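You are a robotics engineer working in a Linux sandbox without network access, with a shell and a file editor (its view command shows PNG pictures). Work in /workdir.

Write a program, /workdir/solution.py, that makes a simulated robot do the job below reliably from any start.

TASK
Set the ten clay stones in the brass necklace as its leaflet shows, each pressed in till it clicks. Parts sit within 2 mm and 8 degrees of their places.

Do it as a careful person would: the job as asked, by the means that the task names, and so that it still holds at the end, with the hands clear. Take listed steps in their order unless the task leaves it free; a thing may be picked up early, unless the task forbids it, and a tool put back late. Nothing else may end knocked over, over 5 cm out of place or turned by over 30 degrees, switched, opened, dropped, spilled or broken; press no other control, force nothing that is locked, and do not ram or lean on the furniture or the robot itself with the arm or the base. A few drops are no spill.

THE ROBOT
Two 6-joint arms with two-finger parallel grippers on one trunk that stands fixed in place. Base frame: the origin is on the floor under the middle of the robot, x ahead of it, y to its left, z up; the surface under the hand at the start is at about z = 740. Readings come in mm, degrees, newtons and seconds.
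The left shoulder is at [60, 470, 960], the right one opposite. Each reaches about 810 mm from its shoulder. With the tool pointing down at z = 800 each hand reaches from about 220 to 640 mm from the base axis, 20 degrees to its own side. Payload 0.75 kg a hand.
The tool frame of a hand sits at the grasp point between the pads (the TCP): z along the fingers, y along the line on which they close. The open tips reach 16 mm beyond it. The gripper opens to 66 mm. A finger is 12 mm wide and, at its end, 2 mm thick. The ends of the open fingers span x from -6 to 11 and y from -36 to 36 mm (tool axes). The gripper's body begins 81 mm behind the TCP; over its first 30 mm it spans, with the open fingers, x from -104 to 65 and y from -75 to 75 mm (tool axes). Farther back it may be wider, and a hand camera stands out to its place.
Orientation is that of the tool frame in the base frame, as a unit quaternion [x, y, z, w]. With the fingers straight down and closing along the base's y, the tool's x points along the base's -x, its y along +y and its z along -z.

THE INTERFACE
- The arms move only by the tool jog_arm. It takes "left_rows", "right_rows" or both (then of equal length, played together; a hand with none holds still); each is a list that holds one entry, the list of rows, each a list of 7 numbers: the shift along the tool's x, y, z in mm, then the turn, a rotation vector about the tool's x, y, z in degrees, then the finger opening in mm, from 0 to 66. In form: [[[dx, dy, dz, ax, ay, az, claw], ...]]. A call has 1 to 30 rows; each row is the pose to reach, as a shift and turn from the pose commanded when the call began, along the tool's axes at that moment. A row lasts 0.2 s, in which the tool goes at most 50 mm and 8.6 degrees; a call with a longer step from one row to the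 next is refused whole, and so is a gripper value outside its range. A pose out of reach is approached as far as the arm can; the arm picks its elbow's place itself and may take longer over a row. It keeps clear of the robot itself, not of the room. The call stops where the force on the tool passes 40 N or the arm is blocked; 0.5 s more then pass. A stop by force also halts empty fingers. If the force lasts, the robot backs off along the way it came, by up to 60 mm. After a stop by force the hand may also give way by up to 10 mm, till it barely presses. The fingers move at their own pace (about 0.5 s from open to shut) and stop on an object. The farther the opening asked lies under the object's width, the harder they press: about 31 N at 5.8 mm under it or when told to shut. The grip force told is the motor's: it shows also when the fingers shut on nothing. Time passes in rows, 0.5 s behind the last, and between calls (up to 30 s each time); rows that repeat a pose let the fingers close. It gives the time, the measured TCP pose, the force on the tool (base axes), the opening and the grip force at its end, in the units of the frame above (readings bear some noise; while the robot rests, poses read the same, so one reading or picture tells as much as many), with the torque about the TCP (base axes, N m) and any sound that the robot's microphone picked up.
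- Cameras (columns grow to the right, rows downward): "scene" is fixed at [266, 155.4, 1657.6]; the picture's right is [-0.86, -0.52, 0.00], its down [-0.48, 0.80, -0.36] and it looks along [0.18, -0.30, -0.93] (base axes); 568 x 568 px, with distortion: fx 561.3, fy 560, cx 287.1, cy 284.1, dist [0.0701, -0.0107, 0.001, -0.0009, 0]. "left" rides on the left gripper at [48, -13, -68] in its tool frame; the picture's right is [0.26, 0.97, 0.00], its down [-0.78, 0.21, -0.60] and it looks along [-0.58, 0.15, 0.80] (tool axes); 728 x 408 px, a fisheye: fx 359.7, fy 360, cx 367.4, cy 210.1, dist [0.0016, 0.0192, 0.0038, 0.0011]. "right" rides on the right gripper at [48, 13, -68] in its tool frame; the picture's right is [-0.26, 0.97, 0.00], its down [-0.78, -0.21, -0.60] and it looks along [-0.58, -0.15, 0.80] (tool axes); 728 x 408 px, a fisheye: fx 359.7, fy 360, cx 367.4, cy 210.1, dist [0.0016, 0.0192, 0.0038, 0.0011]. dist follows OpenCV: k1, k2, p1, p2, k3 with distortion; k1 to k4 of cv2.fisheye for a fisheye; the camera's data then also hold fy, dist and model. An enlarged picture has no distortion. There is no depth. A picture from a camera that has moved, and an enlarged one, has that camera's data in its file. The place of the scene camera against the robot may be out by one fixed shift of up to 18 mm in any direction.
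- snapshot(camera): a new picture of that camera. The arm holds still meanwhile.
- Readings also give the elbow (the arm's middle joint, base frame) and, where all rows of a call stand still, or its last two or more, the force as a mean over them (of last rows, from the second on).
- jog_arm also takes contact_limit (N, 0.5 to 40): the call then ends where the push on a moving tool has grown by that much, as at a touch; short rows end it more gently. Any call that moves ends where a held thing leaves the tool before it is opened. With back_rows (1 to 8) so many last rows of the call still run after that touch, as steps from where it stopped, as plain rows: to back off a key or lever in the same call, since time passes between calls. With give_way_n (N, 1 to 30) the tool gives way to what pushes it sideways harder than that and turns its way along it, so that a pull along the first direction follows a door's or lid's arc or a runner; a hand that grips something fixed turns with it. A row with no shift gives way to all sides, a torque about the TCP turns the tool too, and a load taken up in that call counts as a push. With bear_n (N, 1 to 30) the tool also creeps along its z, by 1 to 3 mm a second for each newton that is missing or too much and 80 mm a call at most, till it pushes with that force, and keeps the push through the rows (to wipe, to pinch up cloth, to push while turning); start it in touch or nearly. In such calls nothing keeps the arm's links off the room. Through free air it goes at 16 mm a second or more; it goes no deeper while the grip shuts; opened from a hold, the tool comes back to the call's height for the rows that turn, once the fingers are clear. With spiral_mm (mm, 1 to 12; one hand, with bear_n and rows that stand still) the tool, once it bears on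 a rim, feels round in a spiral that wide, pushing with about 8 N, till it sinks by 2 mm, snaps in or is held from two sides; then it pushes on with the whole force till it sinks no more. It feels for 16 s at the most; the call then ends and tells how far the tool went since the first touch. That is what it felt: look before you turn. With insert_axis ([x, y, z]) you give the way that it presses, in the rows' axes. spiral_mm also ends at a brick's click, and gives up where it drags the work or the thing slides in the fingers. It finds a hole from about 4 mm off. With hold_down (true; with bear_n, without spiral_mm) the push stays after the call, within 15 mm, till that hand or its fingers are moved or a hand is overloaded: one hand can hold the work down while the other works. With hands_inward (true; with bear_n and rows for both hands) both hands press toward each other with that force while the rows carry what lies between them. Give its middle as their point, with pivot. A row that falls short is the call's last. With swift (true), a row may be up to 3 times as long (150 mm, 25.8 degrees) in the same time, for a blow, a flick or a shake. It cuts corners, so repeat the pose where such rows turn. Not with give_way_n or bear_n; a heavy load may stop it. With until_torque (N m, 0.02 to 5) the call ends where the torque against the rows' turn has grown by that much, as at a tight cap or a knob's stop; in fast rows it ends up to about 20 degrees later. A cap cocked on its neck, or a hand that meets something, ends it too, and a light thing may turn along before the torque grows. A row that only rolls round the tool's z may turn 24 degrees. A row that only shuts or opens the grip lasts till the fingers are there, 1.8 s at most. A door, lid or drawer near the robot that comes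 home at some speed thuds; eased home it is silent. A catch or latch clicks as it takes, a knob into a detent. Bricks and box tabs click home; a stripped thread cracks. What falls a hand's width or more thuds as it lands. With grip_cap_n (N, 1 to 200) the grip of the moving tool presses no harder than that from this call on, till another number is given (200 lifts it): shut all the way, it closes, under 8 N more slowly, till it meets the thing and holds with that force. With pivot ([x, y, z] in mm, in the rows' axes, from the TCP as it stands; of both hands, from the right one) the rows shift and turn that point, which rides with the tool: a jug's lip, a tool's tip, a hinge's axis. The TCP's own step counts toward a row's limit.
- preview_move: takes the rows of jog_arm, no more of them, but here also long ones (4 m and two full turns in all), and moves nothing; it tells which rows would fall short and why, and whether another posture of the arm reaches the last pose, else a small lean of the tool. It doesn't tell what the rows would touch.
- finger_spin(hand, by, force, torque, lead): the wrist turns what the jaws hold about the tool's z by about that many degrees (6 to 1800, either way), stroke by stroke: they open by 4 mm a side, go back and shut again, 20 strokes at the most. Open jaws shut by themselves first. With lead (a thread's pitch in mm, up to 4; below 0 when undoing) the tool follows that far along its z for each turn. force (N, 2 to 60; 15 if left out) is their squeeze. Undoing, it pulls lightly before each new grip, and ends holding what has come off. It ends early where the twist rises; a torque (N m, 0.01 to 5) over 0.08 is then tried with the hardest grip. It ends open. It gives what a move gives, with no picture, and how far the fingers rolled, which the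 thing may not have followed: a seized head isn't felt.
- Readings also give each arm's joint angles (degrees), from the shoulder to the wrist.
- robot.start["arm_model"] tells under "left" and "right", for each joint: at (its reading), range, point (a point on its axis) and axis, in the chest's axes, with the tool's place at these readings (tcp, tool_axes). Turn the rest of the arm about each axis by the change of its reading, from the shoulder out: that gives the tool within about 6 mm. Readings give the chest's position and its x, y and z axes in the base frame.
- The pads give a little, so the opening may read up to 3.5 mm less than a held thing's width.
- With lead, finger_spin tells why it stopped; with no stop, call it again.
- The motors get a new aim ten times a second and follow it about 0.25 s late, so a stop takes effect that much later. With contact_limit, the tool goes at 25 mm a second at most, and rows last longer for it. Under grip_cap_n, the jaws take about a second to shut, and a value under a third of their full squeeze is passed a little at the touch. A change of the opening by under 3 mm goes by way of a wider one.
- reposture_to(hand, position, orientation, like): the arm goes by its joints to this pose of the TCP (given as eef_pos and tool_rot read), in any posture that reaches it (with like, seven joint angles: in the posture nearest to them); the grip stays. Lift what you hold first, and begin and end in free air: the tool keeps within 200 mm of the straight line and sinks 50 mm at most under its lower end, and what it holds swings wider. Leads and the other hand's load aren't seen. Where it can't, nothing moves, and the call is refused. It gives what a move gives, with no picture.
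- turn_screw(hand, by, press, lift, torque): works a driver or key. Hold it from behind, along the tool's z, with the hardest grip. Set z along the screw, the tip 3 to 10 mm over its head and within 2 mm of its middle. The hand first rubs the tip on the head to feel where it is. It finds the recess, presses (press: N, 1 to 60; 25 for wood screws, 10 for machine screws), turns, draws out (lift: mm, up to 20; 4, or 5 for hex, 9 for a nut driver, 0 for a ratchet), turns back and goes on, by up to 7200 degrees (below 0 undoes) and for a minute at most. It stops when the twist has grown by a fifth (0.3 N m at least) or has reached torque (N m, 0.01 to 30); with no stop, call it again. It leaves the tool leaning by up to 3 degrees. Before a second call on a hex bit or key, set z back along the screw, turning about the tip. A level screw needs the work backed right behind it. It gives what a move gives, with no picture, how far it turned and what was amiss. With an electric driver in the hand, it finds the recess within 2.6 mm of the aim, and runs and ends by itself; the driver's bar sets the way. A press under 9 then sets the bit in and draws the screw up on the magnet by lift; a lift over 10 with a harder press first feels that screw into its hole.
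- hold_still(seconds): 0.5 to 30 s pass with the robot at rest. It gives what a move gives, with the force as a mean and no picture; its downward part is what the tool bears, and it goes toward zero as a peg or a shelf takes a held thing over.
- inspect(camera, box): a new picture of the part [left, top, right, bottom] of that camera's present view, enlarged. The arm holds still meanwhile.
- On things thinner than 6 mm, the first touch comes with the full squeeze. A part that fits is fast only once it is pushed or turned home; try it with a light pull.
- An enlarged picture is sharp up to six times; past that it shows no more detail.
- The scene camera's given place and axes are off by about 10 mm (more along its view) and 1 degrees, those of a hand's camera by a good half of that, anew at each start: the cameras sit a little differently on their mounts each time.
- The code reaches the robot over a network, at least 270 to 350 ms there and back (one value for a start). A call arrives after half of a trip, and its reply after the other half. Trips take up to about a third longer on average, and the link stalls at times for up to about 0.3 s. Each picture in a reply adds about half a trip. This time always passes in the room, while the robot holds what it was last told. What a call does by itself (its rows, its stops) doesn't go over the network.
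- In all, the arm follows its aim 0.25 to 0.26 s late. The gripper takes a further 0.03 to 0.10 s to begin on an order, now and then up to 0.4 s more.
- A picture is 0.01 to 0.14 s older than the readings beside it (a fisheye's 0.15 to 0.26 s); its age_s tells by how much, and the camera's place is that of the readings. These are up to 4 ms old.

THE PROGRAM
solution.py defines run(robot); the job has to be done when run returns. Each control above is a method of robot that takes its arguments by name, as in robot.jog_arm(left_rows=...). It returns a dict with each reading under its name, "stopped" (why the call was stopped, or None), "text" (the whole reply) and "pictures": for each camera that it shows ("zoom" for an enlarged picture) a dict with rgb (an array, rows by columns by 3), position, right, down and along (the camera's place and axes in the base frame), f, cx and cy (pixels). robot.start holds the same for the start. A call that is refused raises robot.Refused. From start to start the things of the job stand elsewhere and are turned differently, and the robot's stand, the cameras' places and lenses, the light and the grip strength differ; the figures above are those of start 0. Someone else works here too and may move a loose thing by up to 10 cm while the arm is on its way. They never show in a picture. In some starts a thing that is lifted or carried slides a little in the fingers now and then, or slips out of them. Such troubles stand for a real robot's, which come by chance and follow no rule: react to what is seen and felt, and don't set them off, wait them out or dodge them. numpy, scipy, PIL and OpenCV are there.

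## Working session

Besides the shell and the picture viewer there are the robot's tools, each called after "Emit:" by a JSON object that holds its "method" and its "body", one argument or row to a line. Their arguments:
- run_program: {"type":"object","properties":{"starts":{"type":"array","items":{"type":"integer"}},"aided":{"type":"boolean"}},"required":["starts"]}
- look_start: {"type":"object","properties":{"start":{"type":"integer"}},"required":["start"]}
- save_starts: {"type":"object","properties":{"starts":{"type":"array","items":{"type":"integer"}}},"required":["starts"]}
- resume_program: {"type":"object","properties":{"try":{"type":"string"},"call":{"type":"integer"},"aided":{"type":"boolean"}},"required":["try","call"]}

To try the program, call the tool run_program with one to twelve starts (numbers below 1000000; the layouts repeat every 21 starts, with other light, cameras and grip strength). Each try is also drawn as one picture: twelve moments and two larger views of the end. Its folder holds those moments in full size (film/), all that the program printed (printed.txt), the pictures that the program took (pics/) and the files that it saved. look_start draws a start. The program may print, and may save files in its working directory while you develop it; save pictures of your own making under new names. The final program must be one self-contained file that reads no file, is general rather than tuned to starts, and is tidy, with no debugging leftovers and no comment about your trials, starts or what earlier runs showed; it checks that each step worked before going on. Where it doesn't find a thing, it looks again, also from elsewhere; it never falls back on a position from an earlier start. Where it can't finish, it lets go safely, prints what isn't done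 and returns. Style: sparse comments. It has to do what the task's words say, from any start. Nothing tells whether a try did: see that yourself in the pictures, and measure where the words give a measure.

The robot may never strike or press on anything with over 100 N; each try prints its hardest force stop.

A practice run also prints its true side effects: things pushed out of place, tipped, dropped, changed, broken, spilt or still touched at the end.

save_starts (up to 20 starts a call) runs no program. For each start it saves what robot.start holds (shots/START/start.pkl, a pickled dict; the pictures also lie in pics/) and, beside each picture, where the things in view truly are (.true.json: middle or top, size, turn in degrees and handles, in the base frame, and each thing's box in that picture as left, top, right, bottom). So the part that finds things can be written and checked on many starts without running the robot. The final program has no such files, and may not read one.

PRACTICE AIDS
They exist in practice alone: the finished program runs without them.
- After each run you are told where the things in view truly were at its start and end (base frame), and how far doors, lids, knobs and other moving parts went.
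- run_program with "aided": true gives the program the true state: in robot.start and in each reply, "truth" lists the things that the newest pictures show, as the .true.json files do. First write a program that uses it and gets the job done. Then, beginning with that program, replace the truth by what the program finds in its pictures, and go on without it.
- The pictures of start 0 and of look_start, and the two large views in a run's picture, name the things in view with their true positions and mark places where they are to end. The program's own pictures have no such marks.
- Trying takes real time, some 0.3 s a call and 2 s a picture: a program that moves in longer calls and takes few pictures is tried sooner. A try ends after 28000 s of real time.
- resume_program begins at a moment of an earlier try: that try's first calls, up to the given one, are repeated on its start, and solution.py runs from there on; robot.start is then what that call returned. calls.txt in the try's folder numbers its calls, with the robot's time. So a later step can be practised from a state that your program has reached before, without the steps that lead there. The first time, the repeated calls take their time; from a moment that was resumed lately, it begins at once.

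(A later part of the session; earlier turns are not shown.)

Emit:
{"method": "run_program", "body": {
  "starts": [6,8,10,13,19,15,17,18,28,35,32,33]
}}

```text
start 6: the program ran to its end; ended at 474 s after 342 calls; force stops 0; side effects: none; picture: runs/015_start6/film.png
truly, at the start (base frame, mm): large daisy stone middle [490.0, -251.0, 745.0], turned 61.0 degrees; small daisy stone middle [368.0, 152.0, 745.0], turned 51.0 degrees; small daisy stone middle [390.0, -295.0, 745.0], turned 171.0 degrees; square pink stone middle [428.0, 147.0, 745.0], turned 121.0 degrees; square pink stone middle [387.0, -222.0, 745.0], turned 105.0 degrees; oval teal stone middle [345.0, 102.0, 745.0], turned 104.0 degrees; oval teal stone middle [516.0, -193.0, 745.0], turned -83.0 degrees; round yellow stone middle [308.0, -184.0, 745.0], turned -33.0 degrees; round yellow stone middle [439.0, -253.0, 745.0], turned -51.0 degrees; purple teardrop stone middle [565.0, 218.0, 745.0], turned 11.0 degrees; brass necklace middle [444.0, -40.0, 753.0], turned -90.0 degrees; setting pad middle [445.0, -40.0, 745.0], turned -90.0 degrees; brass piston middle [385.0, 305.0, 748.0], turned -90.0 degrees; die disc middle [475.0, 300.0, 757.0], turned -90.0 degrees; die rest middle [475.0, 300.0, 747.0], turned -90.0 degrees; necklace leaflet middle [715.0, -41.0, 873.0], turned -95.0 degrees
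truly, at the end (base frame, mm): large daisy stone middle [398.0, -36.0, 757.0], turned 92.0 degrees; small daisy stone middle [410.0, 0.0, 757.0], turned 127.0 degrees; small daisy stone middle [412.0, -71.0, 757.0], turned -161.0 degrees; square pink stone middle [431.0, 26.0, 757.0], turned 91.0 degrees; square pink stone middle [434.0, -96.0, 757.0], turned 91.0 degrees; oval teal stone middle [460.0, 38.0, 757.0], turned 90.0 degrees; oval teal stone middle [464.0, -106.0, 757.0], turned -88.0 degrees; round yellow stone middle [487.0, 39.0, 757.0], turned 42.0 degrees; round yellow stone middle [491.0, -107.0, 757.0], turned -52.0 degrees; purple teardrop stone middle [358.0, -37.0, 757.0], turned -90.0 degrees; extruder nozzle middle [415.0, 360.0, 749.0], turned -90.0 degrees; brass piston middle [385.0, 305.0, 748.0], turned -90.0 degrees; extruder stand middle [475.0, 485.0, 765.0], turned -90.0 degrees; die disc middle [475.0, 300.0, 757.0], turned -90.0 degrees; die rest middle [475.0, 300.0, 747.0], turned -90.0 degrees; extruder barrel middle [545.0, 355.0, 783.0], turned -90.0 degrees
135 196s Trying again: the pink square stone lies askew on its setting.
solution.py:304: RuntimeWarning: invalid value encountered in divide
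  change = super().drop(profile) / 3 / profile.mean((1, 2), keepdims=True) ** (2 / 3)
342 474s All ten stones are set.

start 8: the program ran to its end; ended at 438 s after 295 calls; force stops 0; side effects: none; picture: runs/015_start8/film.png
truly, at the start (base frame, mm): large daisy stone middle [352.0, -229.0, 745.0], turned -42.0 degrees; small daisy stone middle [442.0, 133.0, 745.0], turned -22.0 degrees; small daisy stone middle [466.0, -222.0, 745.0], turned 99.0 degrees; square pink stone middle [243.0, -150.0, 745.0], turned -161.0 degrees; square pink stone middle [279.0, -200.0, 745.0], turned -112.0 degrees; oval teal stone middle [299.0, 139.0, 745.0], turned -78.0 degrees; oval teal stone middle [262.0, -312.0, 745.0], turned -75.0 degrees; round yellow stone middle [239.0, 44.0, 745.0], turned 116.0 degrees; purple teardrop stone middle [351.0, 124.0, 745.0], turned -82.0 degrees; brass necklace middle [394.0, -40.0, 753.0], turned -90.0 degrees; setting pad middle [395.0, -40.0, 745.0], turned -90.0 degrees; brass piston middle [335.0, 305.0, 748.0], turned -90.0 degrees; necklace leaflet middle [693.0, 29.0, 873.0], turned -84.0 degrees; die disc middle [425.0, 300.0, 757.0], turned -90.0 degrees; die rest middle [425.0, 300.0, 747.0], turned -90.0 degrees
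truly, at the end (base frame, mm): large daisy stone middle [351.0, -43.0, 757.0], turned -42.0 degrees; small daisy stone middle [362.0, -7.0, 757.0], turned -88.0 degrees; small daisy stone middle [365.0, -78.0, 757.0], turned 129.0 degrees; square pink stone middle [388.0, -103.0, 757.0], turned -88.0 degrees; square pink stone middle [383.0, 19.0, 757.0], turned 92.0 degrees; oval teal stone middle [411.0, 31.0, 757.0], turned -84.0 degrees; oval teal stone middle [417.0, -112.0, 757.0], turned -87.0 degrees; round yellow stone middle [438.0, 34.0, 757.0], turned -115.0 degrees; round yellow stone middle [444.0, -112.0, 757.0], turned 116.0 degrees; purple teardrop stone middle [310.0, -45.0, 757.0], turned -92.0 degrees; extruder nozzle middle [365.0, 360.0, 749.0], turned -90.0 degrees; brass piston middle [335.0, 305.0, 748.0], turned -90.0 degrees; extruder stand middle [425.0, 485.0, 765.0], turned -90.0 degrees; die disc middle [425.0, 300.0, 757.0], turned -90.0 degrees; die rest middle [425.0, 300.0, 747.0], turned -90.0 degrees; extruder barrel middle [495.0, 355.0, 783.0], turned -90.0 degrees
solution.py:304: RuntimeWarning: invalid value encountered in divide
  change = super().drop(profile) / 3 / profile.mean((1, 2), keepdims=True) ** (2 / 3)
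295 437s All ten stones are set.

start 10: the program ran to its end; ended at 552 s after 378 calls; force stops 0; side effects: none; picture: runs/015_start10/film.png
truly, at the start (base frame, mm): large daisy stone middle [307.0, -249.0, 745.0], turned -66.0 degrees; small daisy stone middle [601.0, 135.0, 745.0], turned -129.0 degrees; small daisy stone middle [465.0, -249.0, 745.0], turned -43.0 degrees; square pink stone middle [288.0, -104.0, 745.0], turned -106.0 degrees; square pink stone middle [403.0, -263.0, 745.0], turned -87.0 degrees; oval teal stone middle [431.0, 64.0, 745.0], turned -90.0 degrees; oval teal stone middle [311.0, 61.0, 745.0], turned -59.0 degrees; round yellow stone middle [493.0, 134.0, 745.0], turned 15.0 degrees; round yellow stone middle [600.0, -155.0, 745.0], turned 112.0 degrees; purple teardrop stone middle [576.0, 69.0, 745.0], turned 177.0 degrees; brass necklace middle [444.0, -90.0, 753.0], turned -90.0 degrees; setting pad middle [445.0, -90.0, 745.0], turned -90.0 degrees; brass piston middle [385.0, 255.0, 748.0], turned -90.0 degrees; die disc middle [475.0, 250.0, 757.0], turned -90.0 degrees; die rest middle [475.0, 250.0, 747.0], turned -90.0 degrees; extruder nozzle middle [415.0, 310.0, 749.0], turned -90.0 degrees
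truly, at the end (base frame, mm): large daisy stone middle [401.0, -88.0, 757.0], turned -47.0 degrees; small daisy stone middle [415.0, -53.0, 757.0], turned -164.0 degrees; small daisy stone middle [412.0, -124.0, 757.0], turned -21.0 degrees; square pink stone middle [438.0, -28.0, 757.0], turned -3.0 degrees; square pink stone middle [433.0, -150.0, 757.0], turned -92.0 degrees; oval teal stone middle [468.0, -19.0, 757.0], turned -92.0 degrees; oval teal stone middle [462.0, -162.0, 757.0], turned -93.0 degrees; round yellow stone middle [495.0, -19.0, 757.0], turned 77.0 degrees; round yellow stone middle [489.0, -165.0, 757.0], turned -152.0 degrees; purple teardrop stone middle [360.0, -86.0, 757.0], turned -93.0 degrees; extruder nozzle middle [415.0, 310.0, 749.0], turned -90.0 degrees; extruder stand middle [475.0, 435.0, 765.0], turned -90.0 degrees; brass piston middle [385.0, 255.0, 748.0], turned -90.0 degrees; die disc middle [475.0, 250.0, 757.0], turned -90.0 degrees; die rest middle [475.0, 250.0, 747.0], turned -90.0 degrees; extruder barrel middle [545.0, 305.0, 783.0], turned -90.0 degrees
solution.py:304: RuntimeWarning: invalid value encountered in divide
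  change = super().drop(profile) / 3 / profile.mean((1, 2), keepdims=True) ** (2 / 3)
283 411s Trying again: the yellow round stone did not enter its setting.
303 432s Trying again: the fingers did not get round the yellow round stone.
378 552s All ten stones are set.

start 13: the program ran to its end; ended at 550 s after 349 calls; force stops 0; side effects: none; picture: runs/015_start13/film.png
truly, at the start (base frame, mm): large daisy stone middle [325.0, -168.0, 745.0], turned -138.0 degrees; small daisy stone middle [599.0, 116.0, 745.0], turned -7.0 degrees; small daisy stone middle [322.0, -101.0, 745.0], turned 98.0 degrees; square pink stone middle [433.0, 168.0, 745.0], turned -80.0 degrees; square pink stone middle [448.0, -216.0, 745.0], turned 105.0 degrees; oval teal stone middle [539.0, 150.0, 745.0], turned -132.0 degrees; oval teal stone middle [357.0, -265.0, 745.0], turned -152.0 degrees; round yellow stone middle [499.0, 220.0, 745.0], turned 125.0 degrees; round yellow stone middle [324.0, -47.0, 745.0], turned 61.0 degrees; purple teardrop stone middle [630.0, 231.0, 745.0], turned -172.0 degrees; brass necklace middle [494.0, -40.0, 753.0], turned -90.0 degrees; setting pad middle [495.0, -40.0, 745.0], turned -90.0 degrees; brass piston middle [435.0, 305.0, 748.0], turned -90.0 degrees; die disc middle [525.0, 300.0, 757.0], turned -90.0 degrees; die rest middle [525.0, 300.0, 747.0], turned -90.0 degrees; extruder nozzle middle [465.0, 360.0, 749.0], turned -90.0 degrees
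truly, at the end (base frame, mm): large daisy stone middle [449.0, -40.0, 757.0], turned -44.0 degrees; small daisy stone middle [462.0, -4.0, 757.0], turned -17.0 degrees; small daisy stone middle [463.0, -75.0, 757.0], turned 128.0 degrees; square pink stone middle [483.0, 21.0, 757.0], turned 91.0 degrees; square pink stone middle [485.0, -100.0, 757.0], turned 91.0 degrees; oval teal stone middle [512.0, 33.0, 757.0], turned -90.0 degrees; oval teal stone middle [514.0, -111.0, 757.0], turned -87.0 degrees; round yellow stone middle [539.0, 34.0, 757.0], turned 72.0 degrees; round yellow stone middle [541.0, -112.0, 757.0], turned 62.0 degrees; purple teardrop stone middle [409.0, -41.0, 757.0], turned -88.0 degrees; extruder nozzle middle [465.0, 360.0, 749.0], turned -90.0 degrees; brass piston middle [435.0, 305.0, 748.0], turned -90.0 degrees; extruder stand middle [525.0, 485.0, 765.0], turned -90.0 degrees; die disc middle [525.0, 300.0, 757.0], turned -90.0 degrees; die rest middle [525.0, 300.0, 747.0], turned -90.0 degrees; extruder barrel middle [595.0, 355.0, 783.0], turned -90.0 degrees
solution.py:304: RuntimeWarning: invalid value encountered in divide
  change = super().drop(profile) / 3 / profile.mean((1, 2), keepdims=True) ** (2 / 3)
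349 550s All ten stones are set.

start 19: the program ran to its end; ended at 454 s after 299 calls; force stops 0; side effects: none; picture: runs/015_start19/film.png
truly, at the start (base frame, mm): large daisy stone middle [410.0, -344.0, 745.0], turned 24.0 degrees; small daisy stone middle [298.0, 261.0, 745.0], turned -120.0 degrees; small daisy stone middle [469.0, -325.0, 745.0], turned -80.0 degrees; square pink stone middle [454.0, 118.0, 745.0], turned 177.0 degrees; square pink stone middle [229.0, -148.0, 745.0], turned 119.0 degrees; oval teal stone middle [226.0, -33.0, 745.0], turned -175.0 degrees; oval teal stone middle [322.0, -232.0, 745.0], turned 131.0 degrees; round yellow stone middle [271.0, 159.0, 745.0], turned 131.0 degrees; round yellow stone middle [491.0, -222.0, 745.0], turned -65.0 degrees; purple teardrop stone middle [377.0, 171.0, 745.0], turned -49.0 degrees; brass necklace middle [394.0, -40.0, 753.0], turned -90.0 degrees; setting pad middle [395.0, -40.0, 745.0], turned -90.0 degrees; die disc middle [425.0, 300.0, 757.0], turned -90.0 degrees; brass piston middle [335.0, 305.0, 748.0], turned -90.0 degrees; die rest middle [425.0, 300.0, 747.0], turned -90.0 degrees; necklace leaflet middle [707.0, -81.0, 873.0], turned -102.0 degrees
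truly, at the end (base frame, mm): large daisy stone middle [349.0, -40.0, 757.0], turned 46.0 degrees; small daisy stone middle [362.0, -5.0, 757.0], turned 126.0 degrees; small daisy stone middle [361.0, -76.0, 757.0], turned -19.0 degrees; square pink stone middle [384.0, 20.0, 757.0], turned 89.0 degrees; square pink stone middle [383.0, -102.0, 757.0], turned 179.0 degrees; oval teal stone middle [413.0, 31.0, 757.0], turned -87.0 degrees; oval teal stone middle [412.0, -113.0, 757.0], turned 90.0 degrees; round yellow stone middle [440.0, 32.0, 757.0], turned 15.0 degrees; round yellow stone middle [439.0, -115.0, 757.0], turned -101.0 degrees; purple teardrop stone middle [308.0, -40.0, 757.0], turned -94.0 degrees; extruder nozzle middle [365.0, 360.0, 749.0], turned -90.0 degrees; brass piston middle [335.0, 305.0, 748.0], turned -90.0 degrees; extruder stand middle [425.0, 485.0, 765.0], turned -90.0 degrees; die disc middle [425.0, 300.0, 757.0], turned -90.0 degrees; die rest middle [425.0, 300.0, 747.0], turned -90.0 degrees; extruder barrel middle [495.0, 355.0, 783.0], turned -90.0 degrees
solution.py:304: RuntimeWarning: invalid value encountered in divide
  change = super().drop(profile) / 3 / profile.mean((1, 2), keepdims=True) ** (2 / 3)
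299 453s All ten stones are set.

start 15: the program ran to its end; ended at 440 s after 298 calls; force stops 0; side effects: none; picture: runs/015_start15/film.png
truly, at the start (base frame, mm): large daisy stone middle [507.0, -306.0, 745.0], turned -62.0 degrees; small daisy stone middle [368.0, 159.0, 745.0], turned 93.0 degrees; small daisy stone middle [256.0, -250.0, 745.0], turned -8.0 degrees; square pink stone middle [208.0, -75.0, 745.0], turned 170.0 degrees; square pink stone middle [364.0, -252.0, 745.0], turned -44.0 degrees; oval teal stone middle [482.0, 238.0, 745.0], turned 103.0 degrees; oval teal stone middle [321.0, -213.0, 745.0], turned -79.0 degrees; round yellow stone middle [389.0, 104.0, 745.0], turned -7.0 degrees; round yellow stone middle [465.0, -196.0, 745.0], turned 19.0 degrees; purple teardrop stone middle [470.0, 136.0, 745.0], turned 161.0 degrees; brass necklace middle [394.0, -40.0, 753.0], turned -90.0 degrees; setting pad middle [395.0, -40.0, 745.0], turned -90.0 degrees; brass piston middle [335.0, 305.0, 748.0], turned -90.0 degrees; necklace leaflet middle [664.0, -4.0, 873.0], turned -100.0 degrees; die disc middle [425.0, 300.0, 757.0], turned -90.0 degrees; die rest middle [425.0, 300.0, 747.0], turned -90.0 degrees
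truly, at the end (base frame, mm): large daisy stone middle [350.0, -40.0, 757.0], turned -135.0 degrees; small daisy stone middle [364.0, -5.0, 757.0], turned 53.0 degrees; small daisy stone middle [363.0, -76.0, 757.0], turned 53.0 degrees; square pink stone middle [386.0, 20.0, 757.0], turned 89.0 degrees; square pink stone middle [384.0, -102.0, 757.0], turned -1.0 degrees; oval teal stone middle [415.0, 31.0, 757.0], turned 90.0 degrees; oval teal stone middle [413.0, -113.0, 757.0], turned -91.0 degrees; round yellow stone middle [442.0, 31.0, 757.0], turned 10.0 degrees; round yellow stone middle [439.0, -115.0, 757.0], turned 9.0 degrees; purple teardrop stone middle [310.0, -39.0, 757.0], turned -92.0 degrees; extruder nozzle middle [365.0, 360.0, 749.0], turned -90.0 degrees; brass piston middle [335.0, 305.0, 748.0], turned -90.0 degrees; extruder stand middle [425.0, 485.0, 765.0], turned -90.0 degrees; die disc middle [425.0, 300.0, 757.0], turned -90.0 degrees; die rest middle [425.0, 300.0, 747.0], turned -90.0 degrees; extruder barrel middle [495.0, 355.0, 783.0], turned -90.0 degrees
solution.py:304: RuntimeWarning: invalid value encountered in divide
  change = super().drop(profile) / 3 / profile.mean((1, 2), keepdims=True) ** (2 / 3)
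298 440s All ten stones are set.

start 17: the program ran to its end; ended at 448 s after 299 calls; force stops 0; side effects: none; picture: runs/015_start17/film.png
truly, at the start (base frame, mm): large daisy stone middle [477.0, -188.0, 745.0], turned -156.0 degrees; small daisy stone middle [376.0, 104.0, 745.0], turned 65.0 degrees; small daisy stone middle [558.0, -198.0, 745.0], turned -65.0 degrees; square pink stone middle [377.0, 197.0, 745.0], turned 89.0 degrees; square pink stone middle [297.0, -35.0, 745.0], turned -92.0 degrees; oval teal stone middle [314.0, 149.0, 745.0], turned 116.0 degrees; oval teal stone middle [285.0, -139.0, 745.0], turned -150.0 degrees; round yellow stone middle [431.0, 112.0, 745.0], turned 29.0 degrees; round yellow stone middle [283.0, -243.0, 745.0], turned -80.0 degrees; purple teardrop stone middle [518.0, 165.0, 745.0], turned -30.0 degrees; brass necklace middle [444.0, -40.0, 753.0], turned -90.0 degrees; setting pad middle [445.0, -40.0, 745.0], turned -90.0 degrees; brass piston middle [385.0, 305.0, 748.0], turned -90.0 degrees; die disc middle [475.0, 300.0, 757.0], turned -90.0 degrees; die rest middle [475.0, 300.0, 747.0], turned -90.0 degrees; extruder nozzle middle [415.0, 360.0, 749.0], turned -90.0 degrees
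truly, at the end (base frame, mm): large daisy stone middle [400.0, -40.0, 757.0], turned -135.0 degrees; small daisy stone middle [413.0, -5.0, 757.0], turned -19.0 degrees; small daisy stone middle [412.0, -76.0, 757.0], turned -22.0 degrees; square pink stone middle [435.0, 20.0, 757.0], turned -92.0 degrees; square pink stone middle [433.0, -102.0, 757.0], turned -1.0 degrees; oval teal stone middle [465.0, 30.0, 757.0], turned -92.0 degrees; oval teal stone middle [462.0, -114.0, 757.0], turned 89.0 degrees; round yellow stone middle [492.0, 31.0, 757.0], turned -9.0 degrees; round yellow stone middle [489.0, -115.0, 757.0], turned -149.0 degrees; purple teardrop stone middle [359.0, -40.0, 757.0], turned -91.0 degrees; extruder nozzle middle [415.0, 360.0, 749.0], turned -90.0 degrees; brass piston middle [385.0, 305.0, 748.0], turned -90.0 degrees; extruder stand middle [475.0, 485.0, 765.0], turned -90.0 degrees; die disc middle [475.0, 300.0, 757.0], turned -90.0 degrees; die rest middle [475.0, 300.0, 747.0], turned -90.0 degrees; extruder barrel middle [545.0, 355.0, 783.0], turned -90.0 degrees
solution.py:304: RuntimeWarning: invalid value encountered in divide
  change = super().drop(profile) / 3 / profile.mean((1, 2), keepdims=True) ** (2 / 3)
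299 448s All ten stones are set.

start 18: the program ran to its end; ended at 440 s after 299 calls; force stops 0; side effects: none; picture: runs/015_start18/film.png
truly, at the start (base frame, mm): large daisy stone middle [405.0, 89.0, 745.0], turned 134.0 degrees; small daisy stone middle [281.0, 66.0, 745.0], turned 9.0 degrees; small daisy stone middle [285.0, -163.0, 745.0], turned -104.0 degrees; square pink stone middle [494.0, 60.0, 745.0], turned 170.0 degrees; square pink stone middle [399.0, -383.0, 745.0], turned 15.0 degrees; oval teal stone middle [337.0, 86.0, 745.0], turned -76.0 degrees; oval teal stone middle [473.0, -234.0, 745.0], turned 54.0 degrees; round yellow stone middle [565.0, 87.0, 745.0], turned 55.0 degrees; round yellow stone middle [416.0, -277.0, 745.0], turned 78.0 degrees; purple teardrop stone middle [290.0, 1.0, 745.0], turned 16.0 degrees; brass necklace middle [444.0, -90.0, 753.0], turned -90.0 degrees; setting pad middle [445.0, -90.0, 745.0], turned -90.0 degrees; brass piston middle [385.0, 255.0, 748.0], turned -90.0 degrees; die disc middle [475.0, 250.0, 757.0], turned -90.0 degrees; die rest middle [475.0, 250.0, 747.0], turned -90.0 degrees; extruder nozzle middle [415.0, 310.0, 749.0], turned -90.0 degrees
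truly, at the end (base frame, mm): large daisy stone middle [399.0, -90.0, 757.0], turned -178.0 degrees; small daisy stone middle [412.0, -54.0, 757.0], turned -16.0 degrees; small daisy stone middle [413.0, -126.0, 757.0], turned -89.0 degrees; square pink stone middle [432.0, -29.0, 757.0], turned 91.0 degrees; square pink stone middle [435.0, -150.0, 757.0], turned 2.0 degrees; oval teal stone middle [461.0, -17.0, 757.0], turned -90.0 degrees; oval teal stone middle [465.0, -161.0, 757.0], turned 92.0 degrees; round yellow stone middle [488.0, -15.0, 757.0], turned 93.0 degrees; round yellow stone middle [492.0, -161.0, 757.0], turned 84.0 degrees; purple teardrop stone middle [359.0, -91.0, 757.0], turned -89.0 degrees; extruder nozzle middle [415.0, 310.0, 749.0], turned -90.0 degrees; extruder stand middle [475.0, 435.0, 765.0], turned -90.0 degrees; brass piston middle [385.0, 255.0, 748.0], turned -90.0 degrees; die disc middle [475.0, 250.0, 757.0], turned -90.0 degrees; die rest middle [475.0, 250.0, 747.0], turned -90.0 degrees; extruder barrel middle [545.0, 305.0, 783.0], turned -90.0 degrees
solution.py:304: RuntimeWarning: invalid value encountered in divide
  change = super().drop(profile) / 3 / profile.mean((1, 2), keepdims=True) ** (2 / 3)
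299 440s All ten stones are set.

start 28: the program ran to its end; ended at 587 s after 381 calls; force stops 0; side effects: none; picture: runs/015_start28/film.png
truly, at the start (base frame, mm): large daisy stone middle [369.0, -204.0, 745.0], turned 102.0 degrees; small daisy stone middle [379.0, 220.0, 745.0], turned 35.0 degrees; small daisy stone middle [398.0, -318.0, 745.0], turned -120.0 degrees; square pink stone middle [368.0, 131.0, 745.0], turned 60.0 degrees; square pink stone middle [447.0, 164.0, 745.0], turned 95.0 degrees; oval teal stone middle [459.0, 223.0, 745.0], turned -167.0 degrees; oval teal stone middle [510.0, 142.0, 745.0], turned -22.0 degrees; round yellow stone middle [654.0, -91.0, 745.0], turned -51.0 degrees; round yellow stone middle [345.0, -148.0, 745.0], turned 180.0 degrees; purple teardrop stone middle [615.0, 163.0, 745.0], turned 81.0 degrees; brass necklace middle [494.0, -40.0, 753.0], turned -90.0 degrees; setting pad middle [495.0, -40.0, 745.0], turned -90.0 degrees; brass piston middle [435.0, 305.0, 748.0], turned -90.0 degrees; necklace leaflet middle [805.0, -71.0, 873.0], turned -89.0 degrees
truly, at the end (base frame, mm): large daisy stone middle [445.0, -43.0, 757.0], turned -171.0 degrees; small daisy stone middle [455.0, -6.0, 757.0], turned -156.0 degrees; small daisy stone middle [461.0, -77.0, 757.0], turned -13.0 degrees; square pink stone middle [485.0, -100.0, 757.0], turned 95.0 degrees; square pink stone middle [473.0, 21.0, 757.0], turned -174.0 degrees; oval teal stone middle [501.0, 35.0, 757.0], turned 95.0 degrees; oval teal stone middle [515.0, -108.0, 757.0], turned -84.0 degrees; round yellow stone middle [528.0, 39.0, 757.0], turned -45.0 degrees; round yellow stone middle [542.0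, -106.0, 757.0], turned 87.0 degrees; purple teardrop stone middle [404.0, -47.0, 757.0], turned -87.0 degrees; extruder nozzle middle [465.0, 360.0, 749.0], turned -90.0 degrees; brass piston middle [435.0, 305.0, 748.0], turned -90.0 degrees; extruder stand middle [525.0, 485.0, 765.0], turned -90.0 degrees; die disc middle [525.0, 300.0, 757.0], turned -90.0 degrees; die rest middle [525.0, 300.0, 747.0], turned -90.0 degrees; extruder barrel middle [595.0, 355.0, 783.0], turned -90.0 degrees
44 86s Trying again: the right arm was stopped (stopped in row 2 (right hand): the held thing left the tool; the commanded pose is now the measured one).
solution.py:304: RuntimeWarning: invalid value encountered in divide
  change = super().drop(profile) / 3 / profile.mean((1, 2), keepdims=True) ** (2 / 3)
273 410s Trying again: the yellow round stone is not where it was.
381 587s All ten stones are set.

start 35: the program ran to its end; ended at 556 s after 375 calls; force stops 1, the hardest at 40 N; side effects: none; picture: runs/015_start35/film.png
truly, at the start (base frame, mm): large daisy stone middle [545.0, 127.0, 745.0], turned -27.0 degrees; small daisy stone middle [434.0, 105.0, 745.0], turned -92.0 degrees; small daisy stone middle [614.0, -251.0, 745.0], turned 12.0 degrees; square pink stone middle [514.0, 259.0, 745.0], turned 78.0 degrees; square pink stone middle [636.0, 125.0, 745.0], turned -2.0 degrees; oval teal stone middle [481.0, 161.0, 745.0], turned 143.0 degrees; oval teal stone middle [539.0, -291.0, 745.0], turned -17.0 degrees; round yellow stone middle [638.0, 205.0, 745.0], turned 40.0 degrees; round yellow stone middle [410.0, -238.0, 745.0], turned -48.0 degrees; purple teardrop stone middle [538.0, 213.0, 745.0], turned -116.0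 degrees; brass necklace middle [544.0, -40.0, 753.0], turned -90.0 degrees; setting pad middle [545.0, -40.0, 745.0], turned -90.0 degrees
truly, at the end (base frame, mm): large daisy stone middle [506.0, -41.0, 757.0], turned -86.0 degrees; small daisy stone middle [517.0, -5.0, 757.0], turned -158.0 degrees; small daisy stone middle [521.0, -76.0, 757.0], turned 58.0 degrees; square pink stone middle [544.0, -100.0, 757.0], turned -86.0 degrees; square pink stone middle [536.0, 22.0, 757.0], turned 4.0 degrees; oval teal stone middle [565.0, 35.0, 757.0], turned 94.0 degrees; oval teal stone middle [574.0, -109.0, 757.0], turned -87.0 degrees; round yellow stone middle [592.0, 37.0, 757.0], turned -3.0 degrees; round yellow stone middle [601.0, -108.0, 757.0], turned 17.0 degrees; purple teardrop stone middle [465.0, -44.0, 757.0], turned -86.0 degrees; brass piston middle [485.0, 305.0, 748.0], turned -90.0 degrees; extruder nozzle middle [515.0, 360.0, 749.0], turned -90.0 degrees; extruder stand middle [575.0, 485.0, 765.0], turned -90.0 degrees; die disc middle [575.0, 300.0, 757.0], turned -90.0 degrees; die rest middle [575.0, 300.0, 747.0], turned -90.0 degrees; extruder barrel middle [645.0, 355.0, 783.0], turned -90.0 degrees
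solution.py:304: RuntimeWarning: invalid value encountered in divide
  change = super().drop(profile) / 3 / profile.mean((1, 2), keepdims=True) ** (2 / 3)
262 395s Trying again: the left arm was stopped (stopped in row 3 (left hand): the force on the tool passed its limit at 40 N (the readings are from after the stop); the commanded pose is now the measured one).
375 556s All ten stones are set.

start 32: the program ran to its end; ended at 472 s after 299 calls; force stops 0; side effects: none; picture: runs/015_start32/film.png
truly, at the start (base frame, mm): large daisy stone middle [522.0, -243.0, 745.0], turned 162.0 degrees; small daisy stone middle [561.0, 75.0, 745.0], turned 88.0 degrees; small daisy stone middle [371.0, -303.0, 745.0], turned -72.0 degrees; square pink stone middle [406.0, 62.0, 745.0], turned 97.0 degrees; square pink stone middle [340.0, -259.0, 745.0], turned -178.0 degrees; oval teal stone middle [496.0, 148.0, 745.0], turned 155.0 degrees; oval teal stone middle [388.0, -253.0, 745.0], turned 153.0 degrees; round yellow stone middle [400.0, 217.0, 745.0], turned -158.0 degrees; round yellow stone middle [278.0, -60.0, 745.0], turned 107.0 degrees; purple teardrop stone middle [544.0, 126.0, 745.0], turned 179.0 degrees; brass necklace middle [444.0, -90.0, 753.0], turned -90.0 degrees; setting pad middle [445.0, -90.0, 745.0], turned -90.0 degrees; brass piston middle [385.0, 255.0, 748.0], turned -90.0 degrees; die disc middle [475.0, 250.0, 757.0], turned -90.0 degrees; die rest middle [475.0, 250.0, 747.0], turned -90.0 degrees; extruder nozzle middle [415.0, 310.0, 749.0], turned -90.0 degrees
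truly, at the end (base frame, mm): large daisy stone middle [400.0, -90.0, 757.0], turned 91.0 degrees; small daisy stone middle [412.0, -54.0, 757.0], turned 54.0 degrees; small daisy stone middle [413.0, -125.0, 757.0], turned -18.0 degrees; square pink stone middle [434.0, -29.0, 757.0], turned 0.0 degrees; square pink stone middle [434.0, -150.0, 757.0], turned 179.0 degrees; oval teal stone middle [463.0, -17.0, 757.0], turned -91.0 degrees; oval teal stone middle [464.0, -161.0, 757.0], turned 91.0 degrees; round yellow stone middle [490.0, -16.0, 757.0], turned 32.0 degrees; round yellow stone middle [491.0, -162.0, 757.0], turned 71.0 degrees; purple teardrop stone middle [359.0, -90.0, 757.0], turned -92.0 degrees; extruder nozzle middle [415.0, 310.0, 749.0], turned -90.0 degrees; extruder stand middle [475.0, 435.0, 765.0], turned -90.0 degrees; brass piston middle [385.0, 255.0, 748.0], turned -90.0 degrees; die disc middle [475.0, 250.0, 757.0], turned -90.0 degrees; die rest middle [475.0, 250.0, 747.0], turned -90.0 degrees; extruder barrel middle [545.0, 305.0, 783.0], turned -90.0 degrees
34 70s Trying again: the large daisy stone is not where it was.
solution.py:304: RuntimeWarning: invalid value encountered in divide
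  change = super().drop(profile) / 3 / profile.mean((1, 2), keepdims=True) ** (2 / 3)
299 472s All ten stones are set.

start 33: the program ran to its end; ended at 450 s after 294 calls; force stops 0; side effects: none; picture: runs/015_start33/film.png
truly, at the start (base frame, mm): large daisy stone middle [283.0, -315.0, 745.0], turned 58.0 degrees; small daisy stone middle [314.0, 237.0, 745.0], turned 130.0 degrees; small daisy stone middle [335.0, 171.0, 745.0], turned 177.0 degrees; square pink stone middle [303.0, 114.0, 745.0], turned -117.0 degrees; square pink stone middle [329.0, -206.0, 745.0], turned 52.0 degrees; oval teal stone middle [393.0, 106.0, 745.0], turned -85.0 degrees; oval teal stone middle [444.0, -212.0, 745.0], turned -110.0 degrees; round yellow stone middle [486.0, 201.0, 745.0], turned -117.0 degrees; round yellow stone middle [531.0, -295.0, 745.0], turned 172.0 degrees; purple teardrop stone middle [541.0, 141.0, 745.0], turned 96.0 degrees; brass necklace middle [394.0, -40.0, 753.0], turned -90.0 degrees; setting pad middle [395.0, -40.0, 745.0], turned -90.0 degrees; die disc middle [425.0, 300.0, 757.0], turned -90.0 degrees; brass piston middle [335.0, 305.0, 748.0], turned -90.0 degrees; die rest middle [425.0, 300.0, 747.0], turned -90.0 degrees; necklace leaflet middle [699.0, -128.0, 873.0], turned -91.0 degrees
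truly, at the end (base frame, mm): large daisy stone middle [351.0, -39.0, 757.0], turned 90.0 degrees; small daisy stone middle [364.0, -75.0, 757.0], turned -91.0 degrees; small daisy stone middle [365.0, -4.0, 757.0], turned 125.0 degrees; square pink stone middle [387.0, 21.0, 757.0], turned 180.0 degrees; square pink stone middle [385.0, -100.0, 757.0], turned 90.0 degrees; oval teal stone middle [416.0, 32.0, 757.0], turned -92.0 degrees; oval teal stone middle [414.0, -112.0, 757.0], turned -90.0 degrees; round yellow stone middle [443.0, 33.0, 757.0], turned -91.0 degrees; round yellow stone middle [441.0, -113.0, 757.0], turned 63.0 degrees; purple teardrop stone middle [311.0, -39.0, 757.0], turned -91.0 degrees; extruder nozzle middle [365.0, 360.0, 749.0], turned -90.0 degrees; brass piston middle [335.0, 305.0, 748.0], turned -90.0 degrees; extruder stand middle [425.0, 485.0, 765.0], turned -90.0 degrees; die disc middle [425.0, 300.0, 757.0], turned -90.0 degrees; die rest middle [425.0, 300.0, 747.0], turned -90.0 degrees; extruder barrel middle [495.0, 355.0, 783.0], turned -90.0 degrees
solution.py:304: RuntimeWarning: invalid value encountered in divide
  change = super().drop(profile) / 3 / profile.mean((1, 2), keepdims=True) ** (2 / 3)
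294 450s All ten stones are set.
```

```bash
cd /workdir && cat > dev/said.sh <<'E'
#!/bin/bash
# said.sh RUN from to
sed 's/np.float64(\([^)]*\))/\1/g; s/array(//g' /workdir/runs/$1/said.txt | awk -v a=$2 -v b=$3 '$1+0>=a && $1+0<=b && $2 ~ /s$/' | cut -c1-${4:-175}
E
chmod +x dev/said.sh; echo 35; dev/said.sh 015_start35 236 300 | grep -v held; echo 28; dev/said.sh 015_start28 33 62; echo 6; dev/said.sh 015_start6 115 160 | grep -v held; ls runs/015_start6
```

```text
35
237 366s stones [('teal ', 478.5, 163.6, 739.4, 53.2, 0.1), ('purpl', 531.8, 216.8, 739.4, -25.1, 0.2)]
239 368s pick 120 1.0 [ 0.28 -0.28  0.19 -0.02  0.03  0.75] miss [-0.69 -1.48 -3.49  0.89 -0.25  0.43] h 3.3
241 369s pick 120 1.0 [-0.03 -0.02  0.04 -0.04  0.04  0.78] miss [-0.23 -1.79 -1.39  0.81 -0.47 -0.21] h 1.3
243 371s pick 120 1.0 [ 0.24 -0.27  0.19 -0.05 -0.02  0.82] miss [-0.17  0.06 -0.11  0.22 -0.53  0.21] h 0.2
244 373s width 14.5 15.9987411579815
246 377s rel [-1.98  4.58 19.32  0.09  0.37  0.02] neck 76 0.77 [ 0.01 -1.29  0.11 -0.06  0.28 -0.04]
248 379s rel [ 0.85 -0.02  7.73 -0.82 -0.27 -0.82] neck 72 0.71 [-0.31 -0.16  0.42 -0.04  0.22  0.09]
250 380s rel [-0.02  1.87  5.35 -0.41  0.22 -0.2 ] neck 82 0.75 [-0.21 -0.1   0.6  -0.05  0.21  0.01]
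252 382s rel [-0.67 -0.57  5.19 -0.17 -0.3  -0.58] neck 90 0.72 [-0.23 -0.01  0.42 -0.06  0.13 -0.05]
253 384s    !! snap None 
254 384s rel [-0.16 -0.28  2.24 -0.14 -0.53 -0.57] neck 90 0.72 [-0.49  0.01  0.04 -0.09  0.11 -0.06]
257 388s seated (102, 0.85, [-0.94, -0.15,  0.88, -0.08, -1.45,  0.56])) neck 105 0.83 [-0.13 -0.63  0.12  0.05  0.14 -0.49]
260 392s press 8 [-6.6, 9.4, 14.9] [-0.32 -2.26  1.16]
261 394s press 6 [1.8, 2.2, 21.4] [-0.35 -2.4   1.07]
262 395s    !! None stopped in row 3 (left hand): the force on the tool passed its limit at 40 N (the readings are from after the stop); the commanded pose is now the measured
262 395s PRINT Trying again: the left arm was stopped (stopped in row 3 (left hand): the force on the tool passed its limit at 40 N (the readings are from after the stop); the
263 397s hop teal oval 5 left cost 8.6 0 -36 0 5
265 398s seated (99, 0.82, [-1.2 , -0.07,  1.03,  0.04,  1.23,  0.48])) neck 121 0.8 [ 0.08  2.61 -0.15  0.03  0.19  1.17]
268 404s press 8 [-8.5, 10.6, 16.4] [ 0.69 -0.26  1.46]
269 405s press 6 [-2.9, 7.6, 22.0] [ 0.6  -0.29  1.35]
270 407s press 6 [7.5, -2.9, 27.5] [ 0.5  -0.47  1.15]
273 409s seated (100, 0.83, [-0.79, -0.13,  0.77, -0.  , -1.62,  0.65])) neck 138 0.92 [-0.47  0.09 -0.06  0.05  0.1   0.12]
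273 409s SET 5 ['snap']
273 409s hop yellow round 7 left cost 6.7 18 -32 315 7
275 413s stones [('yello', 636.3, 208.4, 740.3, 0.0, 0.1)]
277 415s pick 120 1.0 [-0.4   0.09  0.35  0.11 -0.32  0.  ] miss [ 1.43  0.79  0.48 -0.14  0.14 -0.04] h -1.2
279 417s pick 120 1.0 [-0.39 -0.17  0.12  0.08 -0.29  0.  ] miss [-1.04 -1.62  0.72  0.35 -0.22 -0.01] h -0.1
280 418s width 13.4 14.99942884596257
282 422s rel [ 0.75  4.04 25.65  0.85 -1.45 -0.21] neck 87 0.84 [-0.58 -0.38  0.22  0.05  0.24  0.2 ]
284 424s rel [-0.98 -0.86  3.73 -0.21 -0.37 -0.92] neck 80 0.68 [-0.82  0.42  0.29  0.09  0.08  0.26]
286 426s rel [-0.02 -0.33  3.76 -0.29 -0.72 -0.4 ] neck 80 0.69 [-0.71  0.29  0.    0.07  0.12  0.13]
289 429s seated (109, 0.91, [-0.41, -0.49,  2.29,  1.15, -4.04, -0.  ])) neck 98 0.84 [-0.2   0.4   0.44  0.12  0.34  0.34]
292 434s    !! snap None 
292 434s press 8 [7.6, -6.3, 12.5] [ 0.74 -0.61  1.05]
293 435s SET 7 ['snap']
293 435s hop yellow round 8 right cost 2.5 315 -20 72 8
298 450s stones [('yello', 409.8, -236.2, 739.7, -0.0, 0.1)]
300 451s pick 120 1.0 [-0.11  0.07  0.49  0.   -0.05  0.  ] miss [-1.31  1.4  -1.61 -0.47 -0.08  0.05] h 2.0
28
34 72s stones [('large', 370.2, -203.3, 739.4, 11.5, 0.1)]
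36 74s pick 183 0.95 [ 0.55  0.24 -1.32  0.02 -0.03  0.07] miss [-1.38 -0.79 -0.93  0.35 -0.06  0.08] h 1.0
38 76s pick 182 0.95 [ 0.96  0.03 -1.33  0.02 -0.02  0.07] miss [ 0.75 -0.14 -0.32  0.29  0.33  0.23] h 0.3
39 77s width 32.2 33.998705384181825
41 82s held (183, 0.95, [ 0.37, -0.52, -4.42, -0.4 ,  0.31,  1.13]))
41 82s rel [-0.74 -1.12 16.16 -0.38  0.48  1.1 ] neck 332 0.92 [-0.16  0.67  0.47  0.12 -0.15  0.  ]
43 84s held (180, 0.94, [ 0.01, -0.05, -0.09,  0.08,  0.12,  0.02]))
43 84s rel [-2.29  1.86  4.29  0.59  0.88  0.18] neck 239 0.87 [ 0.02  0.54  0.38  0.04 -0.2  -0.03]
44 86s    !! snap stopped in row 2 (right hand): the held thing left the tool; the commanded pose is now the measured one time_s: 86.0
44 86s PRINT Trying again: the right arm was stopped (stopped in row 2 (right hand): the held thing left the tool; the commanded pose is now the measured one).
47 90s stones [('large', 451.5, -40.4, 751.7, 3.4, 0.0)]
47 90s hop large daisy 0 right cost 0.3 45 -8 0 0
49 92s seated (181, 0.94, [-0.22, -0.01, -0.21, -0.29, -0.05,  3.19])) neck 400 0.91 [ 0.18  0.94  0.12  0.07 -0.15 -0.05]
52 96s press 8 [4.1, 5.3, 17.0] [-0.98 -0.9   1.14]
53 98s press 6 [-1.9, -3.0, 19.7] [-1.03 -0.85  1.11]
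54 99s press 6 [-4.4, -4.3, 25.6] [-1.03 -0.85  1.01]
57 102s seated (180, 0.94, [-0.31, -0.06, -0.09, -0.27,  0.12,  3.24])) neck 380 0.89 [-0.5  -0.64  0.43  0.05 -0.13  0.21]
57 102s SET 0 ['snap']
57 102s hop small daisy 2 right cost 0.4 54 4 72 2
59 107s stones [('small', 399.0, -318.4, 739.4, -30.5, 0.1)]
61 109s pick 103 0.86 [ 0.41  0.92 -1.09 -0.07 -0.02  0.05] miss [ 0.61  0.44 -2.21 -0.12 -0.15  0.09] h 2.3
6
116 176s rel [0.2  1.03 8.2  0.06 0.19 0.17] neck 148 0.89 [ 0.01 -0.09  0.29 -0.01 -0.04  0.02]
118 178s rel [ 0.91 -0.44  7.66 -0.35 -0.04 -0.14] neck 152 0.9 [-0.06 -0.2  -0.05  0.01 -0.05 -0.01]
120 179s rel [-1.22  0.5   7.14 -0.04  0.38 -0.05] neck 149 0.88 [-0.26  0.24  0.2   0.    0.02 -0.07]
122 181s rel [-0.48  0.4   6.7   0.05  0.3  -0.15] neck 145 0.88 [-0.09 -0.01  0.08 -0.01 -0.01 -0.02]
124 183s rel [ 0.26 -0.12  3.63 -0.08  0.1  -0.09] neck 125 0.84 [-0.25  0.12  0.09 -0.01  0.01 -0.04]
125 185s    !! snap None 
127 186s seated (104, 0.87, [-0.  ,  0.35,  0.82,  5.83, -0.29,  0.37])) neck 319 0.91 [ 0.33 -0.27  0.4  -0.02  0.01 -0.01]
130 191s press 8 [-5.7, 5.4, 10.9] [ 1.1  -1.14  0.81]
131 192s press 6 [-8.2, 9.2, 17.7] [ 1.19 -1.12  0.62]
132 194s press 6 [2.5, -3.5, 24.2] [ 1.26 -1.11  0.51]
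135 196s seated (116, 0.97, [ 0.03,  1.08,  1.44, 15.43, -0.53,  0.3 ])) neck 443 0.94 [-0.25  0.07  0.22 -0.02 -0.1   0.17]
135 196s PRINT Trying again: the pink square stone lies askew on its setting.
136 198s hop pink square 3 left cost 0.5 270 -8 0 3
138 200s stones [('pink ', 432.1, 16.2, 751.2, -0.5, 0.0)]
140 202s pick 76 0.63 [ 0.19  1.88  1.57 -0.09  0.01  0.39] miss [-2.51  0.16 -0.94 -0.1  -0.18  0.47] h 1.3
142 204s pick 76 0.63 [ 0.08  1.88  1.96 -0.12 -0.18  0.81] miss [-0.13 -1.11  0.92 -0.01  0.51  0.56] h -0.9
143 205s width 18.0 18.999683961432627
144 207s    !! pop None 
145 207s rel [ 3.38 -5.31 23.26  1.03 -0.01 -0.41] neck 245 0.91 [-3.14  3.45  0.12  0.01 -0.02  0.47]
147 209s rel [-0.87 -0.43  8.35  1.51  0.35  0.14] neck 151 0.93 [-1.63  1.54 -0.1  -0.01  0.06  0.2 ]
149 211s rel [-0.94  0.66  6.81  1.77  0.23 -0.05] neck 127 0.89 [-0.94  1.21 -0.05 -0.02  0.07  0.12]
151 213s rel [-0.52  0.51  5.79  1.73  0.03  0.01] neck 121 0.86 [-0.91  0.82  0.12 -0.01  0.06  0.08]
153 214s rel [ 0.17 -0.12  3.54  1.56 -0.16  0.08] neck 113 0.82 [-0.62  0.68 -0.53  0.02  0.07  0.04]
156 218s seated (99, 0.82, [ 0.01,  0.35,  0.83,  5.15, -0.29,  0.62])) neck 295 0.92 [-0.21  0.22  0.34  0.05  0.05  0.11]
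159 223s press 8 [-4.9, 6.2, 12.0] [ 1.47 -1.14  0.87]
160 224s press 6 [-3.7, 3.6, 19.6] [ 1.48 -1.11  0.67]
calls.txt
film
film.png
log.pkl
pics
printed.txt
said.txt
solution.py
```

```bash
cd /workdir && dev/said.sh 015_start10 236 335
```

```text
236 351s held (79, 0.98, [ 0.01, -0.06, -0.06, -0.07,  0.01,  0.  ]))
236 351s rel [-1.69 -1.82  5.94 -0.85  0.76  0.01] neck 113 0.84 [-0.15  0.16 -0.15  0.2   0.04 -0.12]
238 353s held (79, 0.98, [ 0.01, -0.1 , -0.1 , -0.16, -0.  ,  0.  ]))
238 353s rel [-1.18 -1.5   5.93 -0.77  0.43 -0.08] neck 117 0.87 [-0.19  0.44 -0.05  0.23  0.04 -0.14]
240 355s held (78, 0.96, [-0.02,  0.17,  0.14, -0.77,  0.07,  0.  ]))
240 355s rel [ 0.08  0.98  4.01 -0.52  0.19  0.56] neck 120 0.84 [ 0.09 -0.5   0.18  0.18  0.07 -0.77]
243 359s seated (120, 1.0, [ 0.2 ,  0.4 ,  2.39, -1.26,  0.22, -0.  ])) neck 127 0.86 [ 0.47 -0.4   0.24  0.13  0.04 -0.54]
246 363s    !! snap None 
246 363s press 8 [4.6, -3.0, 11.5] [ 1.16 -1.66  1.61]
247 365s SET 7 ['snap']
247 365s hop yellow round 8 right cost 1.6 27 -16 324 8
251 377s stones [('yello', 597.8, -149.5, 741.1, -0.0, 0.1)]
253 379s pick 120 1.0 [-0.53  0.23  0.2   0.05 -0.04 -0.  ] miss [-2.94  1.13 -4.24  0.09 -0.22  0.2 ] h 4.9
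255 381s pick 120 1.0 [-0.31  0.07  0.21  0.05 -0.05  0.  ] miss [ 1.09  0.14 -0.67  0.38  0.26 -0.13] h 0.3
256 383s width 13.5 14.99942884596257
258 387s held (59, 1.0, [ 1.4 ,  0.84,  3.5 , -0.26,  0.18,  0.  ]))
258 387s rel [ 4.38  1.96 30.47 -0.03  0.01  0.3 ] neck 105 0.83 [-0.86  1.53  0.21  0.16 -0.01  0.05]
260 389s held (60, 1.0, [-0.04, -0.01,  0.03,  0.03,  0.13,  0.  ]))
260 389s rel [-0.69  0.29  9.52 -0.47  1.43 -0.19] neck 71 0.77 [-0.25 -0.12  0.15  0.04  0.07  0.16]
262 391s held (59, 0.98, [ 0.01,  0.02, -0.02,  0.  ,  0.11,  0.  ]))
262 391s rel [-0.31  0.31  4.84 -0.44  1.2   0.18] neck 69 0.74 [0.09 0.13 0.49 0.   0.1  0.06]
264 392s held (59, 0.98, [ 0.01,  0.01, -0.03,  0.02,  0.06,  0.  ]))
264 392s rel [-0.31  0.33  4.75 -0.4   1.09  0.25] neck 69 0.75 [ 0.14  0.13  0.39 -0.    0.1   0.05]
266 394s held (59, 0.98, [ 0.02,  0.01, -0.03, -0.01,  0.1 ,  0.  ]))
266 394s rel [-0.2   0.61  4.83 -0.3   0.71  0.18] neck 69 0.77 [0.09 0.18 0.21 0.02 0.1  0.08]
268 396s held (59, 0.98, [ 0.01,  0.01, -0.02,  0.04,  0.04,  0.  ]))
268 396s rel [ 0.03  0.9   4.84 -0.22  0.45  0.18] neck 74 0.81 [0.24 0.03 0.18 0.02 0.1  0.1 ]
270 398s held (59, 0.98, [-0.03, -0.01,  0.02,  0.03,  0.1 ,  0.  ]))
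270 398s rel [-0.87  0.6  13.95 -0.53  0.74  0.6 ] neck 82 0.86 [ 0.19 -0.1   0.44  0.03  0.08 -0.14]
272 400s held (59, 0.98, [-0.02, -0.01,  0.02,  0.01,  0.09,  0.  ]))
272 400s rel [ 1.64  2.18 10.93  0.09  0.21 -0.36] neck 76 0.84 [-0.23 -0.06  0.3   0.03  0.1  -0.  ]
274 402s held (59, 0.98, [-0.02, -0.  ,  0.02,  0.08,  0.11,  0.  ]))
274 402s rel [-0.01 -0.33  8.86 -0.63  0.69 -0.37] neck 72 0.79 [-0.38  0.03  0.26  0.02  0.05  0.  ]
276 403s held (59, 0.98, [ 0.02,  0.01, -0.02,  0.01,  0.08,  0.  ]))
276 403s rel [-0.24  0.8   4.94 -0.37  0.66  0.01] neck 69 0.77 [ 0.29 -0.07  0.16  0.02  0.07  0.01]
278 405s held (59, 0.98, [ 0.02,  0.02, -0.03,  0.01,  0.08,  0.  ]))
278 405s rel [-0.13  0.84  4.92 -0.35  0.52  0.02] neck 72 0.79 [0.08 0.07 0.32 0.01 0.08 0.04]
280 407s held (59, 0.98, [ 0.01,  0.01, -0.02,  0.  ,  0.08,  0.  ]))
280 407s rel [-0.13  0.85  4.94 -0.35  0.49  0.01] neck 71 0.78 [0.15 0.03 0.32 0.01 0.1  0.08]
282 409s held (59, 0.98, [ 0.01,  0.01, -0.02,  0.02,  0.07,  0.  ]))
282 409s rel [-0.11  0.89  4.96 -0.35  0.5  -0.02] neck 71 0.77 [0.18 0.08 0.29 0.   0.09 0.1 ]
283 411s PRINT Trying again: the yellow round stone did not enter its setting.
286 415s held (59, 0.97, [ 0.2 ,  0.02, -0.38, -0.04,  0.08,  0.  ]))
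286 415s down [-4.04 -4.46 18.12 -0.57  0.65 -0.2 ]
288 417s held (59, 0.97, [ 0.2 ,  0.02, -0.34,  0.02, -0.02,  0.  ]))
288 417s down [ 2.38 -0.12  2.61  0.45 -0.84 -0.05]
290 419s held (59, 0.97, [ 0.21,  0.03, -0.34,  0.05, -0.06,  0.  ]))
290 419s down [ 0.22 -0.48  1.92  0.44 -0.27 -0.14]
292 420s held (61, 1.0, [ 0.21, -0.02, -0.29,  0.06, -0.14,  0.  ]))
292 420s down [ 0.02  0.53  1.86  0.57 -0.06  0.33]
294 422s held (61, 1.0, [ 0.22,  0.02, -0.32,  0.08, -0.12,  0.  ]))
294 422s down [ 0.35  0.52  1.79  0.55 -0.09  0.33]
297 427s hop yellow round 8 right cost 1.6 27 -16 324 8
299 429s stones [('yello', 599.1, -151.4, 740.9, -0.0, 0.1)]
301 431s pick 120 1.0 [ 0.08  0.08  0.66  0.04 -0.06 -0.  ] miss [ 0.2   1.8   2.65 -0.05  0.62 -0.23] h -2.6
303 432s pick 120 1.0 [-0.12  0.01  0.58  0.04 -0.03 -0.  ] miss [-8.88  2.28 -5.66  0.12 -0.33  0.08] h 7.9
303 432s PRINT Trying again: the fingers did not get round the yellow round stone.
304 434s hop yellow round 8 right cost 2.4 225 16 99 8
307 443s stones [('yello', 598.8, -151.4, 740.1, 0.0, 0.2)]
309 445s pick 120 1.0 [ 0.57 -0.12  1.18  0.09  0.11 -0.  ] miss [-0.3   0.34 -0.8  -0.12  0.19  0.21] h 0.7
310 447s width 13.3 14.999428845962571
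313 454s held (65, 0.97, [-0.17, -0.12,  0.65,  0.5 , -0.34,  0.  ]))
313 454s rel [ 1.1   1.6  25.52  0.9  -0.03  0.29] neck 164 0.81 [-0.69  0.07  0.2   0.08 -0.13 -0.15]
315 456s held (64, 0.96, [0.01, 0.  , 0.09, 0.06, 0.09, 0.  ]))
315 456s rel [-1.23  0.91  8.27  0.63  0.6   0.52] neck 160 0.87 [ 0.27  0.32  0.23  0.04 -0.08 -0.02]
317 458s held (63, 0.95, [ 0.02, -0.01,  0.14,  0.01,  0.13,  0.  ]))
317 458s rel [-0.52  1.2   7.18  0.75  0.46  0.28] neck 159 0.86 [ 0.13  0.1   0.48  0.04 -0.12 -0.02]
319 459s held (64, 0.96, [ 0.02, -0.  ,  0.16, -0.14,  0.08,  0.  ]))
319 459s rel [0.26 0.15 5.2  0.82 0.53 0.67] neck 157 0.88 [-0.2  -0.36  0.1   0.06 -0.14 -0.49]
321 461s held (63, 0.97, [-0.  , -0.02,  0.13, -0.1 ,  0.25,  0.  ]))
321 461s rel [0.22 0.16 3.24 0.86 0.68 0.33] neck 155 0.84 [-0.05 -0.5   0.12  0.06 -0.09 -0.38]
324 465s seated (120, 1.0, [ 0.24,  0.05,  2.  , -0.02, -0.25, -0.  ])) neck 190 0.83 [-0.31 -0.09  0.06  0.1  -0.08 -0.34]
326 468s    !! snap None 
327 469s press 8 [-1.8, -0.9, 13.7] [ 1.45 -0.33  1.36]
328 471s SET 8 ['snap']
328 471s hop purple teardrop 9 left cost 15.6 27 -24 324 None
332 482s stones [('purpl', 574.0, 76.8, 740.6, -92.9, 0.1)]
334 484s pick 120 1.0 [-0.49  0.17  0.18  0.08  0.12  0.6 ] miss [ 0.23 -3.23 -0.11  0.38  0.5   0.59] h 0.0
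```

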